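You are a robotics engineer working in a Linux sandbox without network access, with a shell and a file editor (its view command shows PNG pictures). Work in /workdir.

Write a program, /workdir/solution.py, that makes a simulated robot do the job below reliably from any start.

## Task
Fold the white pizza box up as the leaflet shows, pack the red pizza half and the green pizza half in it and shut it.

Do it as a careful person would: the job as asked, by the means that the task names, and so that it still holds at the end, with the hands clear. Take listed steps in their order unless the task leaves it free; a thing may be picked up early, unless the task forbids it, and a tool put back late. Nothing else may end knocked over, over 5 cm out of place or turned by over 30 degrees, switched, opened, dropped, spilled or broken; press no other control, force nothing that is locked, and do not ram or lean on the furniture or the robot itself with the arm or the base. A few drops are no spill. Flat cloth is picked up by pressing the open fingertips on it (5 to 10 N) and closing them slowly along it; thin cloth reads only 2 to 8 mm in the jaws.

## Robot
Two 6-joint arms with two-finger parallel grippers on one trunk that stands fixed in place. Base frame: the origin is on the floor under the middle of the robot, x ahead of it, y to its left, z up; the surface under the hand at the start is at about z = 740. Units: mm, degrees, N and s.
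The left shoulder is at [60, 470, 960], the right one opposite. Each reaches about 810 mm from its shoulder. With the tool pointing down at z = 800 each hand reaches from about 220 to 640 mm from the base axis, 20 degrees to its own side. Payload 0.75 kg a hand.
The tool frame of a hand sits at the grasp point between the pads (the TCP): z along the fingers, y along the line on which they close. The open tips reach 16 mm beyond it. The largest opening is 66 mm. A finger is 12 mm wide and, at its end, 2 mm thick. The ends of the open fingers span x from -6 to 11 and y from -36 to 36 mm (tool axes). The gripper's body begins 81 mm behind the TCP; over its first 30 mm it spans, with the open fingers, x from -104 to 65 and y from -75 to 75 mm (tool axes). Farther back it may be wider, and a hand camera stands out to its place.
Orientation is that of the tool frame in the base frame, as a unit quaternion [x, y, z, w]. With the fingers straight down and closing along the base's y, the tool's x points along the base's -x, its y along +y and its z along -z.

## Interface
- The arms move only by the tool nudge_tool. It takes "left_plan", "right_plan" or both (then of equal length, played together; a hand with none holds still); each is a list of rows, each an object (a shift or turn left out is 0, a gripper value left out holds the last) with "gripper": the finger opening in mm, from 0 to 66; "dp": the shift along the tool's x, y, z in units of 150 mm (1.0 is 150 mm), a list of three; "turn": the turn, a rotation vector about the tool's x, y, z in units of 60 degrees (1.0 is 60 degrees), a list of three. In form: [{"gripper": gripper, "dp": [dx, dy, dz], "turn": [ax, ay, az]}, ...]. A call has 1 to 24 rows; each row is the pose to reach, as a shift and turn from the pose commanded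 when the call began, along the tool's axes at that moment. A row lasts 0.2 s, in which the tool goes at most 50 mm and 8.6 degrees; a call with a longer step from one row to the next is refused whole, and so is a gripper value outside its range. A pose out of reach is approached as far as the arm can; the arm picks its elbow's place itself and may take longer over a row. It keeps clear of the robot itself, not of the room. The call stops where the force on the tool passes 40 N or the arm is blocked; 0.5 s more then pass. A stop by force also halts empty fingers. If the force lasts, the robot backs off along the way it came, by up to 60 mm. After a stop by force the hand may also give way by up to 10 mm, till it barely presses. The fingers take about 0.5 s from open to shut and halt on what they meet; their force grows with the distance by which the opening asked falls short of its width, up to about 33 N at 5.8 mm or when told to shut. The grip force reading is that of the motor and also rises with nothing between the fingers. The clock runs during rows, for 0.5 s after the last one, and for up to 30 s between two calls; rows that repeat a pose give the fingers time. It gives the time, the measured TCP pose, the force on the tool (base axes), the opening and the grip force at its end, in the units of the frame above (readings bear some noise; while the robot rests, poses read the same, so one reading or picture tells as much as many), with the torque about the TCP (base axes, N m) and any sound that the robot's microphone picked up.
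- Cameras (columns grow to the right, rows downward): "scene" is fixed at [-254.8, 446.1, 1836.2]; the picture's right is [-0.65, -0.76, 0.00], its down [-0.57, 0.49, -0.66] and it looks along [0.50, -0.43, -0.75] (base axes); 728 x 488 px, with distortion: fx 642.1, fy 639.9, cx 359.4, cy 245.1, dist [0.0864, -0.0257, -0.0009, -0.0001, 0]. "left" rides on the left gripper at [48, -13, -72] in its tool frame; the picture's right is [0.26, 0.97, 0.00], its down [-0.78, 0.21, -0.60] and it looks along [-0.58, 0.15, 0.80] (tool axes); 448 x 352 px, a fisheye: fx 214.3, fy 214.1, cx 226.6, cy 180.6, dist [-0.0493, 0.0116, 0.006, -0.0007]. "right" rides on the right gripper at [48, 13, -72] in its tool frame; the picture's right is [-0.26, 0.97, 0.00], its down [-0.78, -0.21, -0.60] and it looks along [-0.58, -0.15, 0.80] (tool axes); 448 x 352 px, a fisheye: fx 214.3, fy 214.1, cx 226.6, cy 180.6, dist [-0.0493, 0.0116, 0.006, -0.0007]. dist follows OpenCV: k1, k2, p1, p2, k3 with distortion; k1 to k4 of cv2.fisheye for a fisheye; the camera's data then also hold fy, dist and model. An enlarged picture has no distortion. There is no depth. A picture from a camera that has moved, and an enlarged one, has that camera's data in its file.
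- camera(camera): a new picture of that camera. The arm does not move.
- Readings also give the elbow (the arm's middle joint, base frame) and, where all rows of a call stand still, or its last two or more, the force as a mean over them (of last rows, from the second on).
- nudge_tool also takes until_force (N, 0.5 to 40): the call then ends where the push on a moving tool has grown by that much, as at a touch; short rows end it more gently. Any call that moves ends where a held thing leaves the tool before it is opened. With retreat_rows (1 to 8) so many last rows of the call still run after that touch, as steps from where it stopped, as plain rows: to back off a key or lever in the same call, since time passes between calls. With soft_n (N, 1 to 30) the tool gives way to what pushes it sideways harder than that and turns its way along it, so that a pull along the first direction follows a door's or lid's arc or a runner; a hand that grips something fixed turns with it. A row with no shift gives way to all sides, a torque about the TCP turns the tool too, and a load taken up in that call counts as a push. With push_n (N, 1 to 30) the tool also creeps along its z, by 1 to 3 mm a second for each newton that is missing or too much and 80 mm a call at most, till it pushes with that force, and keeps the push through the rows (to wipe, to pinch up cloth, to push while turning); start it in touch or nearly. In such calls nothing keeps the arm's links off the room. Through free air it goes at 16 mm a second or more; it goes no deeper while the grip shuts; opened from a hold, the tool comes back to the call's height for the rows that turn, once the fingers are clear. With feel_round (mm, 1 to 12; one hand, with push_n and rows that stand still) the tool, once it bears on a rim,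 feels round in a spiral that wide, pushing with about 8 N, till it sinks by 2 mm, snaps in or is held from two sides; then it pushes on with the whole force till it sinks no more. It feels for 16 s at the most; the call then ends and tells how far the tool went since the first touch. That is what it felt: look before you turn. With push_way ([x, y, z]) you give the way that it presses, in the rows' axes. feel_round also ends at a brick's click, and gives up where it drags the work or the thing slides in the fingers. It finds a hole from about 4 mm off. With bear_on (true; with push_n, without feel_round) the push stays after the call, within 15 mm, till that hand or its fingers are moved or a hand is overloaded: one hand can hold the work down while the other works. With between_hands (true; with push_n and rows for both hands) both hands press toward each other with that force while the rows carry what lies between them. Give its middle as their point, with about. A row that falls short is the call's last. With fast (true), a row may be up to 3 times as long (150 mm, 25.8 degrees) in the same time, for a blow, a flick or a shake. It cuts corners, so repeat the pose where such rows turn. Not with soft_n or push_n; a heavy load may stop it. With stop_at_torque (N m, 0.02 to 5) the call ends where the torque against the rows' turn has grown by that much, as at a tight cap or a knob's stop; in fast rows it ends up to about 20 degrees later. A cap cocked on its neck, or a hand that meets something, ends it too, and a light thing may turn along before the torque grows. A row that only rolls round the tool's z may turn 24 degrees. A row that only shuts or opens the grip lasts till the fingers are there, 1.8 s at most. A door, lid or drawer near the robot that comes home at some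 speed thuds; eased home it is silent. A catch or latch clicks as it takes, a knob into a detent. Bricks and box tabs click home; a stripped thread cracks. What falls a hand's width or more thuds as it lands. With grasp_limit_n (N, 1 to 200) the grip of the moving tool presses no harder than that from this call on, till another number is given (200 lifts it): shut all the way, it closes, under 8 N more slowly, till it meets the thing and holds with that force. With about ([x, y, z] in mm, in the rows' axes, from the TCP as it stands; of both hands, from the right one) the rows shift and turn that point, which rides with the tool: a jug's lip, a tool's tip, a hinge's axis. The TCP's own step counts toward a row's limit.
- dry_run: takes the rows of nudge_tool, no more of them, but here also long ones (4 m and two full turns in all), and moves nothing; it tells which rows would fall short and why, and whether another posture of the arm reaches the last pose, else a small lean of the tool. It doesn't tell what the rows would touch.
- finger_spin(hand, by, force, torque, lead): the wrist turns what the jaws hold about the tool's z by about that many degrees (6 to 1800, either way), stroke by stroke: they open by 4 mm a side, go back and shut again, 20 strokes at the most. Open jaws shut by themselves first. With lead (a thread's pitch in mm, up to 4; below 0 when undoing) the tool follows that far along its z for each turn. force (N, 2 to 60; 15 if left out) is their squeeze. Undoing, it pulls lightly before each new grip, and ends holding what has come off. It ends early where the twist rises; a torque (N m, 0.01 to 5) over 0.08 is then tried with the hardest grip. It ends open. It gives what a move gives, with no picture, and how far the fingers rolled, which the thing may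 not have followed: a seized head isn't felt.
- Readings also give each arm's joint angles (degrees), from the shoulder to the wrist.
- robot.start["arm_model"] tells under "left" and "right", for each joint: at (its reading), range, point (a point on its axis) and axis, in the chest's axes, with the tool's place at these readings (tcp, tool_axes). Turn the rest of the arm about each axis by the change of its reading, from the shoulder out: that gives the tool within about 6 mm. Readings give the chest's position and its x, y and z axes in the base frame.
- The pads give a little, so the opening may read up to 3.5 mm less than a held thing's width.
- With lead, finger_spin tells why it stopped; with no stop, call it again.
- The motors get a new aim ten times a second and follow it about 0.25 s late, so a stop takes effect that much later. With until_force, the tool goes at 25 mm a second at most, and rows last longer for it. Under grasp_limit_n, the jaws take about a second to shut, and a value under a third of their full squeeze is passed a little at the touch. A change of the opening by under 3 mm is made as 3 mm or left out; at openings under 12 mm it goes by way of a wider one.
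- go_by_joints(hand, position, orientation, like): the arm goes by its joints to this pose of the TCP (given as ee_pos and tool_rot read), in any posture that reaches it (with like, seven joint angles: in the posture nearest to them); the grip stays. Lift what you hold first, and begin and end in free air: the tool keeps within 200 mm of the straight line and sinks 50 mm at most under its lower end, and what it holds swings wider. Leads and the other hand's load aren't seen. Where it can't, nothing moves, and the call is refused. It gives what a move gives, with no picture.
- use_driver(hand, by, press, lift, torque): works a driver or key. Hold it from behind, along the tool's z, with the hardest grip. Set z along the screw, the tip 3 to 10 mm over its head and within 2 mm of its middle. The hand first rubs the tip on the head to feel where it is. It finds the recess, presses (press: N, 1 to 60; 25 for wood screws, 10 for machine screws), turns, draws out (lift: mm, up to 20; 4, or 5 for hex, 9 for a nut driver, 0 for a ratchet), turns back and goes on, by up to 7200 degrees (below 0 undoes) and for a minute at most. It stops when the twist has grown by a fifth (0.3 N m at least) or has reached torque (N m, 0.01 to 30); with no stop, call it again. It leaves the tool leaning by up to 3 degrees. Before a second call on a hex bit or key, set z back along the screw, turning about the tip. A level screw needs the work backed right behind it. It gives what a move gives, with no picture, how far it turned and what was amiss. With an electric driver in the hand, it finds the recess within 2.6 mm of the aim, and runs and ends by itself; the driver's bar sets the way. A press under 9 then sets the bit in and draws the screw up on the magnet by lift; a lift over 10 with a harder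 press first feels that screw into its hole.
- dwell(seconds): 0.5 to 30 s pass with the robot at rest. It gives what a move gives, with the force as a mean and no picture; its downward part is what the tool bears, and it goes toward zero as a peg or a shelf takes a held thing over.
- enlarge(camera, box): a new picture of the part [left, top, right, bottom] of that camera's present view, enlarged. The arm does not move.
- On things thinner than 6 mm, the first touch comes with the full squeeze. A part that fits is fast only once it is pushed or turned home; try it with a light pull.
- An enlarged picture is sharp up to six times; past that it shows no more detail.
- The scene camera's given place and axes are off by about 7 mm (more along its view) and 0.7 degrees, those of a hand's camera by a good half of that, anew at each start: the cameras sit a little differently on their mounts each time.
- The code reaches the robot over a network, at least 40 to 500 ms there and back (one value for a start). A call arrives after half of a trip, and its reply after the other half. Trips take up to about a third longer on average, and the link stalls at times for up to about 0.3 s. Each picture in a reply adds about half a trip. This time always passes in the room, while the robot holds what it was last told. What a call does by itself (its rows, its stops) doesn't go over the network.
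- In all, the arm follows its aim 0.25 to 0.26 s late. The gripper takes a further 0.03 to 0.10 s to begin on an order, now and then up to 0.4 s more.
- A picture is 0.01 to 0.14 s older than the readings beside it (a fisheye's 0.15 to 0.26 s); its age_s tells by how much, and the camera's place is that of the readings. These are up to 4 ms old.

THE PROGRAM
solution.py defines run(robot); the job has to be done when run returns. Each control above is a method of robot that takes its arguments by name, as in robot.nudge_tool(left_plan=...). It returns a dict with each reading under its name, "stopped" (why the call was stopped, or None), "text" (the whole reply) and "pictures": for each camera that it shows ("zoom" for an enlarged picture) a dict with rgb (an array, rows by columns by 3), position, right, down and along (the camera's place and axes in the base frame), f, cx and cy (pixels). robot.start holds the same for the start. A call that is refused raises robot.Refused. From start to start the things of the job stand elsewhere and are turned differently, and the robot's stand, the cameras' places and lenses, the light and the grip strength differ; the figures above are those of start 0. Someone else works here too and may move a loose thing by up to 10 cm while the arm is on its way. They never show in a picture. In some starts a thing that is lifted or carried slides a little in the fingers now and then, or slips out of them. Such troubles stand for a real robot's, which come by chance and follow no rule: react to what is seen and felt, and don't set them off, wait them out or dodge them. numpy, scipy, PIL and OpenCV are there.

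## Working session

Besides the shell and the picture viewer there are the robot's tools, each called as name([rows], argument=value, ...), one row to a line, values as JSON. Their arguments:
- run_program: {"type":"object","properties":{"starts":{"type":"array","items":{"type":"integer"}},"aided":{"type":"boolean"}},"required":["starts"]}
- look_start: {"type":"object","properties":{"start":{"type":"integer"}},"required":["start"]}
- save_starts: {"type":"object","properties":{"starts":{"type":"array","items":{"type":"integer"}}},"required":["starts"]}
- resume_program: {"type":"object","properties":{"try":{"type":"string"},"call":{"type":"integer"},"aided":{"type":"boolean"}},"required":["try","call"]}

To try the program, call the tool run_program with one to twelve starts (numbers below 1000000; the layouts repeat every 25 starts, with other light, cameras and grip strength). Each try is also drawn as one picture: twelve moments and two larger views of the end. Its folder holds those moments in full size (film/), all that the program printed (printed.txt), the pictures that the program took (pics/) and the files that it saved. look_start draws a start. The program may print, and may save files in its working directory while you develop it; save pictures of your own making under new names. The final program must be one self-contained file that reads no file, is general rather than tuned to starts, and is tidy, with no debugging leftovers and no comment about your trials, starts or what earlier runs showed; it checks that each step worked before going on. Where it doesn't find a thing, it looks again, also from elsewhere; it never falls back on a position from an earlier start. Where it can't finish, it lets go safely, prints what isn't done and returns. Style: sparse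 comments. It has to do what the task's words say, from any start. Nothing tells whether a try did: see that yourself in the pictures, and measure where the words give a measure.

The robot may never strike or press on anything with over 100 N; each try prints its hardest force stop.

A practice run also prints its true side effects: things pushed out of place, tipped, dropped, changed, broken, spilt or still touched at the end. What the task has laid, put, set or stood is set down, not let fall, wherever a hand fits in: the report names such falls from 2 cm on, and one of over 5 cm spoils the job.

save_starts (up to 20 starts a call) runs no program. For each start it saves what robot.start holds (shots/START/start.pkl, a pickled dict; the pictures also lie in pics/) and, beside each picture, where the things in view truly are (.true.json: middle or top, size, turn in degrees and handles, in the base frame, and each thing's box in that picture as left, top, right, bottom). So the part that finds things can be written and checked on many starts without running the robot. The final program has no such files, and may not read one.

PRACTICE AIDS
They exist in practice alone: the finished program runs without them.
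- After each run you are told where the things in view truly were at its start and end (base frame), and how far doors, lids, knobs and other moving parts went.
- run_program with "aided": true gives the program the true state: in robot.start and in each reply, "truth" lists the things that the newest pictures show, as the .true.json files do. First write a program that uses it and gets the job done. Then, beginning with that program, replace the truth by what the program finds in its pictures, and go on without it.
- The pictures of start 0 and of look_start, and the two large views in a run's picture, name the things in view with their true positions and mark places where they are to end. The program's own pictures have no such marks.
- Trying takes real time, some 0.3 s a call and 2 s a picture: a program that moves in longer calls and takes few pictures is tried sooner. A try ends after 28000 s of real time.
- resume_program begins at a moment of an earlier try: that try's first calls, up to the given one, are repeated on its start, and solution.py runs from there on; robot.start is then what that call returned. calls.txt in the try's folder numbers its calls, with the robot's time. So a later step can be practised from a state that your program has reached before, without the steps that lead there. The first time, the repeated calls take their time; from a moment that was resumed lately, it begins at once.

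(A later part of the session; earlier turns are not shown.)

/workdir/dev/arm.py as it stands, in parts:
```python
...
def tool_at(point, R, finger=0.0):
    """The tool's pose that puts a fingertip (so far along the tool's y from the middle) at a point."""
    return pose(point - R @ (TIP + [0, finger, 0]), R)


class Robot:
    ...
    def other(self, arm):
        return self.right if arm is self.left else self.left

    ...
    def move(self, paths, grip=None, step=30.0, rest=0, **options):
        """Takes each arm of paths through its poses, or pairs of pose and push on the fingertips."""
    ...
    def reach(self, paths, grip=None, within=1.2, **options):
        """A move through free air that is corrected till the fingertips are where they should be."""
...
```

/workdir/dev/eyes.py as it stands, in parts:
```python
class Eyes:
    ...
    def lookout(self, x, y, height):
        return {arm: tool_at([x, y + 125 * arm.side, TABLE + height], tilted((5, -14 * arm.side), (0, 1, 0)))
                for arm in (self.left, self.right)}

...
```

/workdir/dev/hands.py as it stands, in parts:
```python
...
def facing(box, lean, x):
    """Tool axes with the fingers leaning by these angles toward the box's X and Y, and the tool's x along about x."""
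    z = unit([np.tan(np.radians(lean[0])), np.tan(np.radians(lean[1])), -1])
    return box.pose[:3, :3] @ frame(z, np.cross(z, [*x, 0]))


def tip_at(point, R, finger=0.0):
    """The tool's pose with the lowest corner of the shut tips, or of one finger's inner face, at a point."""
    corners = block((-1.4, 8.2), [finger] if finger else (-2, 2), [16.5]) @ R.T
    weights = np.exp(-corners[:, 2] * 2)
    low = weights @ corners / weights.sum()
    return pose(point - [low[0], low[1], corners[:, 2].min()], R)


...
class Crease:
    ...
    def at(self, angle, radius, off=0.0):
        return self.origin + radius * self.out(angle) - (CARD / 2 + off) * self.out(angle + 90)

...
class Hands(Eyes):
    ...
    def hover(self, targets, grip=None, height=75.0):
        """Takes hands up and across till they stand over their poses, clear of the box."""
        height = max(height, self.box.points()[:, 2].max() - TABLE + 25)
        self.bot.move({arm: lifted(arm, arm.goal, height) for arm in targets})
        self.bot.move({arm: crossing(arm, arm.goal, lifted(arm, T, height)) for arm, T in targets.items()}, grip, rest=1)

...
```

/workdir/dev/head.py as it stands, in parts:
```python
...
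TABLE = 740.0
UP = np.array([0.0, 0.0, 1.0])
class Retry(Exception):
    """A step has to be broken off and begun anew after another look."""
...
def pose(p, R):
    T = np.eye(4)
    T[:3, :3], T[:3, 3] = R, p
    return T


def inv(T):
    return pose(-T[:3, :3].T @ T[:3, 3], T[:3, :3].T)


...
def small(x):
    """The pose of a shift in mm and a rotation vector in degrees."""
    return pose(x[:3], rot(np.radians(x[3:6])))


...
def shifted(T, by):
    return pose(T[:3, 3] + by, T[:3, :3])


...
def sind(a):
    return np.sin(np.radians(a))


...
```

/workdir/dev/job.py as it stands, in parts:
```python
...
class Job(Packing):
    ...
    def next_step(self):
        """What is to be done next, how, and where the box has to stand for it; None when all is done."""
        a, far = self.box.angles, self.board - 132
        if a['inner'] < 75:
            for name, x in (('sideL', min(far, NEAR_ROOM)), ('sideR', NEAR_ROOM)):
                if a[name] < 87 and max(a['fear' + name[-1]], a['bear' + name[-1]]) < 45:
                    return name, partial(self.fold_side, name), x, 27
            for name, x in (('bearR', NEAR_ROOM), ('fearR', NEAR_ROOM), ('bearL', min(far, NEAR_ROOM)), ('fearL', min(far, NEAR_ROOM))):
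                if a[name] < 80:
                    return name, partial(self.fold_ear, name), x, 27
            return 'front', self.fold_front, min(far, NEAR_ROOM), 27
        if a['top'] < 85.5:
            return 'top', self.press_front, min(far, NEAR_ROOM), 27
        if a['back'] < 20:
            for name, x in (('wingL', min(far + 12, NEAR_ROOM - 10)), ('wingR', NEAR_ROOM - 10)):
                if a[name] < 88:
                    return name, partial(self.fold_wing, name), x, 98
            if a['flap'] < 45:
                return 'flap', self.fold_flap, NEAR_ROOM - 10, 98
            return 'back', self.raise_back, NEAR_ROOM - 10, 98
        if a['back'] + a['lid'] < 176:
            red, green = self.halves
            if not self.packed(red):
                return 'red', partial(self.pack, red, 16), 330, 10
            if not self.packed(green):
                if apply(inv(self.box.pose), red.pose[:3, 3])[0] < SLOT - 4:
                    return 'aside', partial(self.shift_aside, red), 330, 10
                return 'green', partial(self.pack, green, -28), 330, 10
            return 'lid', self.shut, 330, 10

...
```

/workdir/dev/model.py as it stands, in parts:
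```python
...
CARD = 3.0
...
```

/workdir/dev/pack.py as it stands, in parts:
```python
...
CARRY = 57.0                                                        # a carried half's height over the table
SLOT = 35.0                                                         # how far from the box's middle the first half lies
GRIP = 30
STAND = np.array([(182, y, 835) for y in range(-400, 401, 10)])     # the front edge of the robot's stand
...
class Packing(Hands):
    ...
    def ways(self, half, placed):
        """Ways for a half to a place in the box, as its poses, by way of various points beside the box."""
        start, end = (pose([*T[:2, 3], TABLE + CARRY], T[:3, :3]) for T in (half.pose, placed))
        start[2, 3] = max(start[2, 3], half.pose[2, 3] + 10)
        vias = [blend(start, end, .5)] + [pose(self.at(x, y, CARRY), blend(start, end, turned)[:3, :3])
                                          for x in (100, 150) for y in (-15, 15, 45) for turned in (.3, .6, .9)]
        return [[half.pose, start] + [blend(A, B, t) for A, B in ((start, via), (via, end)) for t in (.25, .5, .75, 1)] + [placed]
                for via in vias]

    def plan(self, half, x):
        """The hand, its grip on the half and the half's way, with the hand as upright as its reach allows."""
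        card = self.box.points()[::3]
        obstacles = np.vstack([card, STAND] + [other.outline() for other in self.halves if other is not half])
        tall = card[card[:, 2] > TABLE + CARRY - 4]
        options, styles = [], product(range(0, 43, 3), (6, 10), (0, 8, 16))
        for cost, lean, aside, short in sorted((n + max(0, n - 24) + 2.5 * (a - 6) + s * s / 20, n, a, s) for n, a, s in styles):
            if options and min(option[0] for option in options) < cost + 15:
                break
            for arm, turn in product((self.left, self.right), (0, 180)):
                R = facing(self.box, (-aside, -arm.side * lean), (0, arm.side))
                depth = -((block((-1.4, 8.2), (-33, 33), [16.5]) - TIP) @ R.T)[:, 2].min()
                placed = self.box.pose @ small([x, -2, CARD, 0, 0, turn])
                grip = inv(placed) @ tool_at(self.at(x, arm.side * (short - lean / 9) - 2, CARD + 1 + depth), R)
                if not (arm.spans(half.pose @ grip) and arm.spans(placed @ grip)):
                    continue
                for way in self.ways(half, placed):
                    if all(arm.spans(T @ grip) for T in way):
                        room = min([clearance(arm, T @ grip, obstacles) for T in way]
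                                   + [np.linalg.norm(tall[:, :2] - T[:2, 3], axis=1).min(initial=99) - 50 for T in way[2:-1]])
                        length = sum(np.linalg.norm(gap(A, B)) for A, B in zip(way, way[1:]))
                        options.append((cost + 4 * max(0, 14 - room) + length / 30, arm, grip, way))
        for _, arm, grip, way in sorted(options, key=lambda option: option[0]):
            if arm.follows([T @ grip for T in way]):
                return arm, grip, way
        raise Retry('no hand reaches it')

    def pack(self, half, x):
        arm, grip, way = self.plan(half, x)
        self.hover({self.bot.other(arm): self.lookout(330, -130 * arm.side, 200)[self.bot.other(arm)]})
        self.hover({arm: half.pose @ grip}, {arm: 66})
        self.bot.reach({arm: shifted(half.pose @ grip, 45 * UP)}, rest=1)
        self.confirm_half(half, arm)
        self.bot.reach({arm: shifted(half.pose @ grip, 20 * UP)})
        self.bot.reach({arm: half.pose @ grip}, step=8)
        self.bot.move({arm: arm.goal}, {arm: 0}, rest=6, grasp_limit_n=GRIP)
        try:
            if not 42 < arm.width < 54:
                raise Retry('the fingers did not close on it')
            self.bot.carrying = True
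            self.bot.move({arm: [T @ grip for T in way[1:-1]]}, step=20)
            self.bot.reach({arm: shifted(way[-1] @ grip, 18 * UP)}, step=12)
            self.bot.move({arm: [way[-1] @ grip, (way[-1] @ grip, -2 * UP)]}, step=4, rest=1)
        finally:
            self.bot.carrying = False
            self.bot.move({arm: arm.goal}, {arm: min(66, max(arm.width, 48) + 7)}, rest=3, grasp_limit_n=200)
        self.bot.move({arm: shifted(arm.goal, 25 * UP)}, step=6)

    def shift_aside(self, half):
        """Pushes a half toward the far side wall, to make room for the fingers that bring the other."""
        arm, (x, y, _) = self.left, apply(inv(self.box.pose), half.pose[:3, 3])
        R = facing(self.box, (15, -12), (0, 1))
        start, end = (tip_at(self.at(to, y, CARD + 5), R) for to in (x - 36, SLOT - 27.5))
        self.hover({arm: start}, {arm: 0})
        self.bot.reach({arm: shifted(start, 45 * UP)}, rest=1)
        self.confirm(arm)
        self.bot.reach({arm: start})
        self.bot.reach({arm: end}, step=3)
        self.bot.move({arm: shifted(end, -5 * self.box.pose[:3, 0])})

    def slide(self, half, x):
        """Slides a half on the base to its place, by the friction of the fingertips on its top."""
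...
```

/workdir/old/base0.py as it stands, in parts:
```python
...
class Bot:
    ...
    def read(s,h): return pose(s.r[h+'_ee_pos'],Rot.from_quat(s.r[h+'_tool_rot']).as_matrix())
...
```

```bash
cd /workdir && cp dev/pack_old.py dev/pack.py && rm dev/pack_old.py dev/pack_try.py && python3 - <<'E'
p='dev/pack.py'; s=open(p).read()
old=s[s.index("    def pack(self, half, x):"):]
new='''    def pack(self, half, x):
        arm, grip, way = self.plan(half, x)
        self.hover({self.bot.other(arm): self.lookout(330, -130 * arm.side, 200)[self.bot.other(arm)]})
        self.hover({arm: half.pose @ grip}, {arm: 66})
        self.bot.reach({arm: shifted(half.pose @ grip, 45 * UP)}, rest=1)
        self.confirm_half(half, arm)
        self.bot.reach({arm: shifted(half.pose @ grip, 20 * UP)})
        self.bot.reach({arm: half.pose @ grip}, step=8)
        self.bot.move({arm: arm.goal}, {arm: 0}, rest=6, grasp_limit_n=GRIP)
        try:
            if not 42 < arm.width < 54:
                raise Retry('the fingers did not close on it')
            self.bot.carrying = True
            self.bot.move({arm: [T @ grip for T in way[1:-1]]}, step=20, rest=1)
            self.confirm_half(half, arm)
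            self.bot.reach({arm: shifted(way[-1] @ grip, 18 * UP)}, step=12)
            self.bot.move({arm: [way[-1] @ grip, (way[-1] @ grip, -2 * UP)]}, step=4, rest=1)
        finally:
            self.bot.carrying = False
            self.bot.move({arm: arm.goal}, {arm: min(66, max(arm.width, 48) + 5)}, rest=3, grasp_limit_n=200)
        self.bot.move({arm: shifted(arm.goal, 25 * UP)}, step=6)

    def shift_aside(self, half):
        """Pushes a half toward the far side wall, to make room for the fingers that bring the other."""
        arm, now = self.left, inv(self.box.pose) @ half.pose
        R, behind = facing(self.box, (21, -2), (-1, 0)), 25.0 if now[0, 0] > 0 else 21.0
        start, end = (tip_at(self.at(x - behind - 9, y, CARD + 4), R) for x, y in ((now[0, 3] - 12, now[1, 3]), (SLOT, -2)))
        self.hover({arm: start}, {arm: 40})
        self.bot.reach({arm: shifted(start, 45 * UP)}, rest=1)
        self.confirm(arm)
        self.bot.reach({arm: start})
        self.bot.reach({arm: end}, step=3)
        self.bot.move({arm: shifted(end, -5 * self.box.pose[:3, 0])})
'''
s=s.replace(old,new)
s=s.replace('''                placed = self.box.pose @ small([x, -2, CARD, 0, 0, turn])
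                grip = inv(placed) @ tool_at(self.at(x, arm.side * (short - lean / 9) - 2, CARD + 1 + depth), R)
''','''                level = self.box.pose @ small([x, -2, CARD, 0, 0, turn])
                grip = inv(level) @ tool_at(self.at(x, arm.side * (short - lean / 9) - 2, CARD + 1 + depth), R)
                # Beside the near wall the hand leans away from it, so that the half comes down on its inner edge.
                tilt = (12 - aside) * (x < 0)
                placed = self.box.pose @ small([x, -2, CARD + 25 * sind(tilt), 0, tilt, 0]) @ small([0, 0, 0, 0, 0, turn])
''')
s=s.replace("start, end = (pose([*T[:2, 3], TABLE + CARRY], T[:3, :3]) for T in (half.pose, placed))","start, end = (shifted(T, (TABLE + CARRY - T[2, 3]) * UP) for T in (half.pose, placed))")
s=s.replace("GRIP = 30","GRIP = 20")
open(p,'w').write(s)
p='dev/job.py'; s=open(p).read()
s=s.replace("partial(self.pack, red, 16)","partial(self.pack, red, 5)").replace("partial(self.pack, green, -28)","partial(self.pack, green, -37)")
open(p,'w').write(s)
E
./mk && python3 fake.py pack 5 8 10 23 24 | grep -v plan; ./mk @050/50
```

```text
layout 5
layout 8
  ** pack:1034 gap 3 cam-lid
  ** pack:1037 gap 3 cam-lid
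  ** pack:1038 gap 7 cam-lid
layout 10
layout 23
layout 24
050_start5 call 450 clock 710.6 [['450', '710.8', 's', 'camera']]
```

resume_program(try="050_start5", call=450, aided=true)

```text
start 5: the program ran to its end; ended at 854 s after 101 calls; force stops 0; side effects: none; picture: runs/053_start5/film.png
truly, at the start (base frame, mm): white pizza box middle [385.0, -11.0, 741.0], turned -175.0 degrees; red pizza half middle [587.0, 28.0, 756.0], turned 97.0 degrees; white pizza box inside top [386.0, -12.0, 743.0], turned -175.0 degrees; green pizza half middle [598.0, -61.0, 756.0], turned -83.0 degrees; white pizza box lid middle [400.0, -188.0, 741.0], turned to -0.0 degrees (shut 90.0, open 0.0); white pizza box right lid wing middle [312.0, -198.0, 741.0], turned to 0.0 degrees (shut 90.0, open 0.0); white pizza box inner wall middle [374.0, 132.0, 741.0], turned to 0.0 degrees (shut 90.0, open 0.0); white pizza box wall top middle [376.0, 107.0, 741.0], turned to -0.0 degrees (shut 90.0, open 0.0); white pizza box lid flap middle [406.0, -270.0, 741.0], turned to 0.0 degrees (shut 90.0, open 0.0); white pizza box front wall middle [378.0, 81.0, 741.0], turned to -0.0 degrees (shut 90.0, open 0.0); white pizza box back wall middle [393.0, -102.0, 741.0], turned to -0.0 degrees (shut 90.0, open 0.0); white pizza box right back ear middle [294.0, -110.0, 741.0], turned to 0.0 degrees (shut 90.0, open 0.0); white pizza box left front ear middle [476.0, 91.0, 741.0], turned to -0.0 degrees (shut 90.0, open 0.0); white pizza box left lid wing middle [489.0, -184.0, 741.0], turned to 0.0 degrees (shut 90.0, open 0.0); white pizza box right front ear middle [279.0, 75.0, 741.0], turned to -0.0 degrees (shut 90.0, open 0.0); white pizza box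 left back ear middle [491.0, -94.0, 741.0], turned to 0.0 degrees (shut 90.0, open 0.0)
truly, at the end (base frame, mm): white pizza box middle [327.0, 4.0, 741.0], turned 180.0 degrees; white pizza box inside top [327.0, 2.0, 743.0], turned 180.0 degrees; white pizza box wall top middle [328.0, 70.0, 787.0], turned to 89.6 degrees (shut 90.0, open 0.0); white pizza box front wall middle [328.0, 73.0, 764.0], turned to 89.4 degrees (shut 90.0, open 0.0); white pizza box inner wall middle [328.0, 66.0, 764.0], turned to 89.5 degrees (shut 90.0, open 0.0); white pizza box right front ear middle [280.0, 70.0, 764.0], turned to 89.6 degrees (shut 90.0, open 0.0); white pizza box lid flap middle [328.0, 62.0, 762.0], turned to 83.9 degrees (shut 90.0, open 0.0); white pizza box lid middle [327.0, -3.0, 783.0], turned to 95.6 degrees (shut 90.0, open 0.0); white pizza box back wall middle [327.0, -66.0, 764.0], turned to 87.4 degrees (shut 90.0, open 0.0); white pizza box right lid wing middle [255.0, -1.0, 766.0], turned to 88.1 degrees (shut 90.0, open 0.0); white pizza box right side middle [251.0, 4.0, 764.0], turned to 90.0 degrees (shut 90.0, open 0.0); white pizza box right back ear middle [276.0, -62.0, 764.0], turned to 89.4 degrees (shut 90.0, open 0.0); white pizza box left side middle [404.0, 3.0, 764.0], turned to 90.0 degrees (shut 90.0, open 0.0); toy serving board middle [593.0, -18.0, 744.0], turned -83.0 degrees; parasol canopy middle [398.0, -535.0, 760.0], turned -90.0 degrees
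truly, parts that move: white pizza box lid turns from 90 (shut) to 0 (open) degrees: -0 at the start, -0.3 to 95.6 on the way, 95.6 at the end; white pizza box right lid wing turns from 90 (shut) to 0 (open) degrees: 0 at the start, 0 to 150.2 on the way, 88.1 at the end; white pizza box inner wall turns from 90 (shut) to 0 (open) degrees: 0 at the start, 0 to 109.4 on the way, 89.5 at the end; white pizza box wall top turns from 90 (shut) to 0 (open) degrees: -0 at the start, -0 to 97.1 on the way, 89.6 at the end; white pizza box lid flap turns from 90 (shut) to 0 (open) degrees: 0 at the start, 0 to 96.6 on the way, 83.9 at the end; white pizza box front wall turns from 90 (shut) to 0 (open) degrees: -0 at the start, -0 to 90.5 on the way, 89.4 at the end; white pizza box back wall turns from 90 (shut) to 0 (open) degrees: -0 at the start, -0.6 to 90.6 on the way, 87.4 at the end; white pizza box right back ear turns from 90 (shut) to 0 (open) degrees: 0 at the start, -68.1 to 156.7 on the way, 89.4 at the end
53 red | 328 9 0  [ 4. -2.  3. -3.] [272. -67.   8. -83.]
55 aside | 328 9 0  [37. -2.  3. -1.] [272. -67.   8. -83.]
58 green | 328 9 0  [37. -2.  3. -1.] [-34.  -2.   3.   1.]
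61 lid | 329 8 0 back=87 lid=96 flap=84 bearR=89 [38. -2.  3. -1.] [-33.  -2.   3.   1.]
! 329 8 0 front=89 top=90 inner=90 back=87 lid=96 flap=84 sideL=90 sideR=90 fearL=90 fearR=90 bearL=88 bearR=89 wingL=92 wingR=88
```

View /workdir/runs/053_start5/film.png

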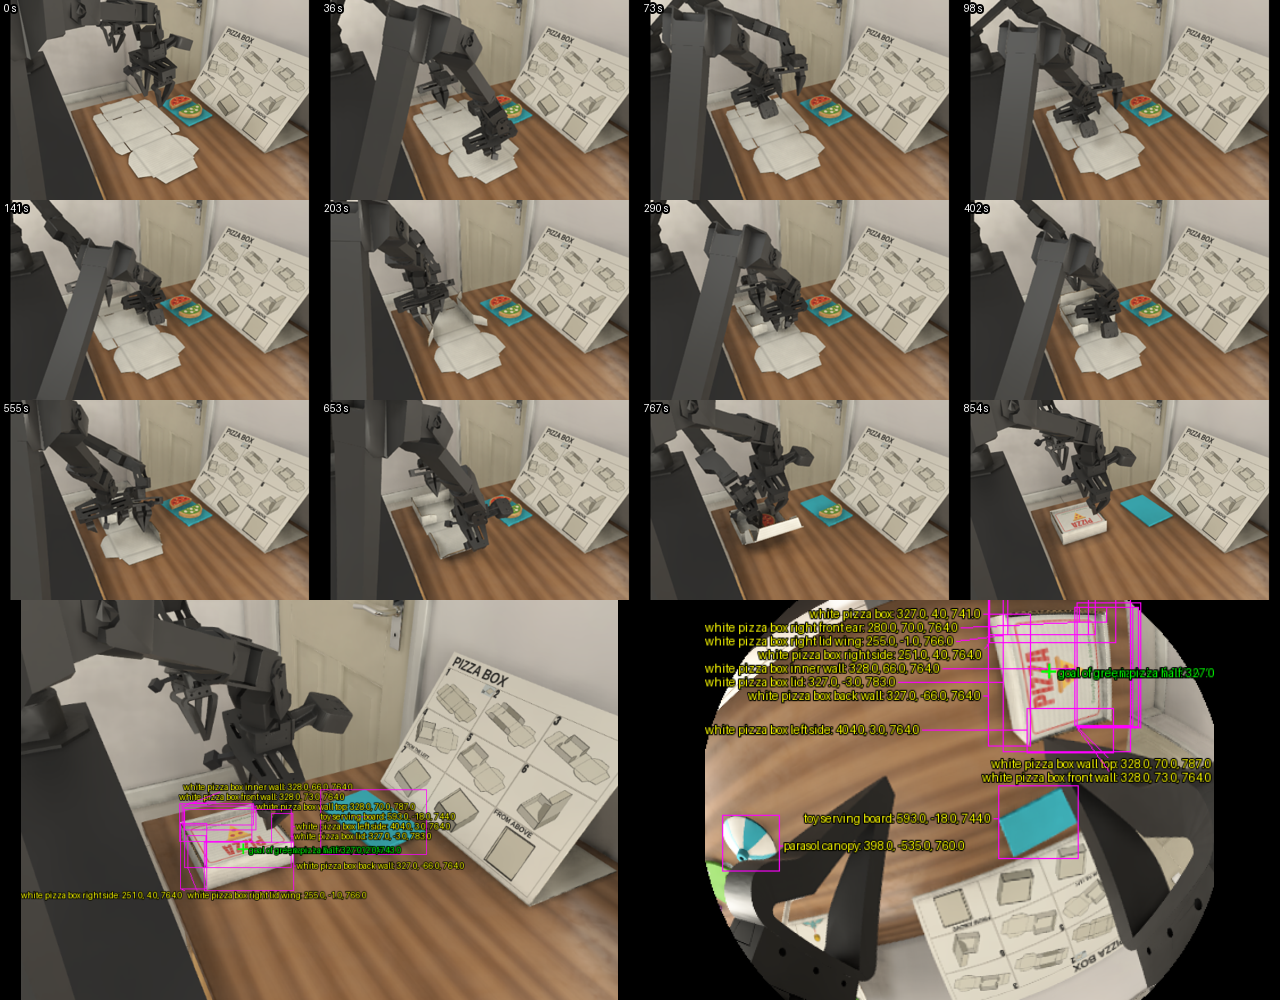

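```bash
cd /workdir && ./mk
```

```text
(no output)
```

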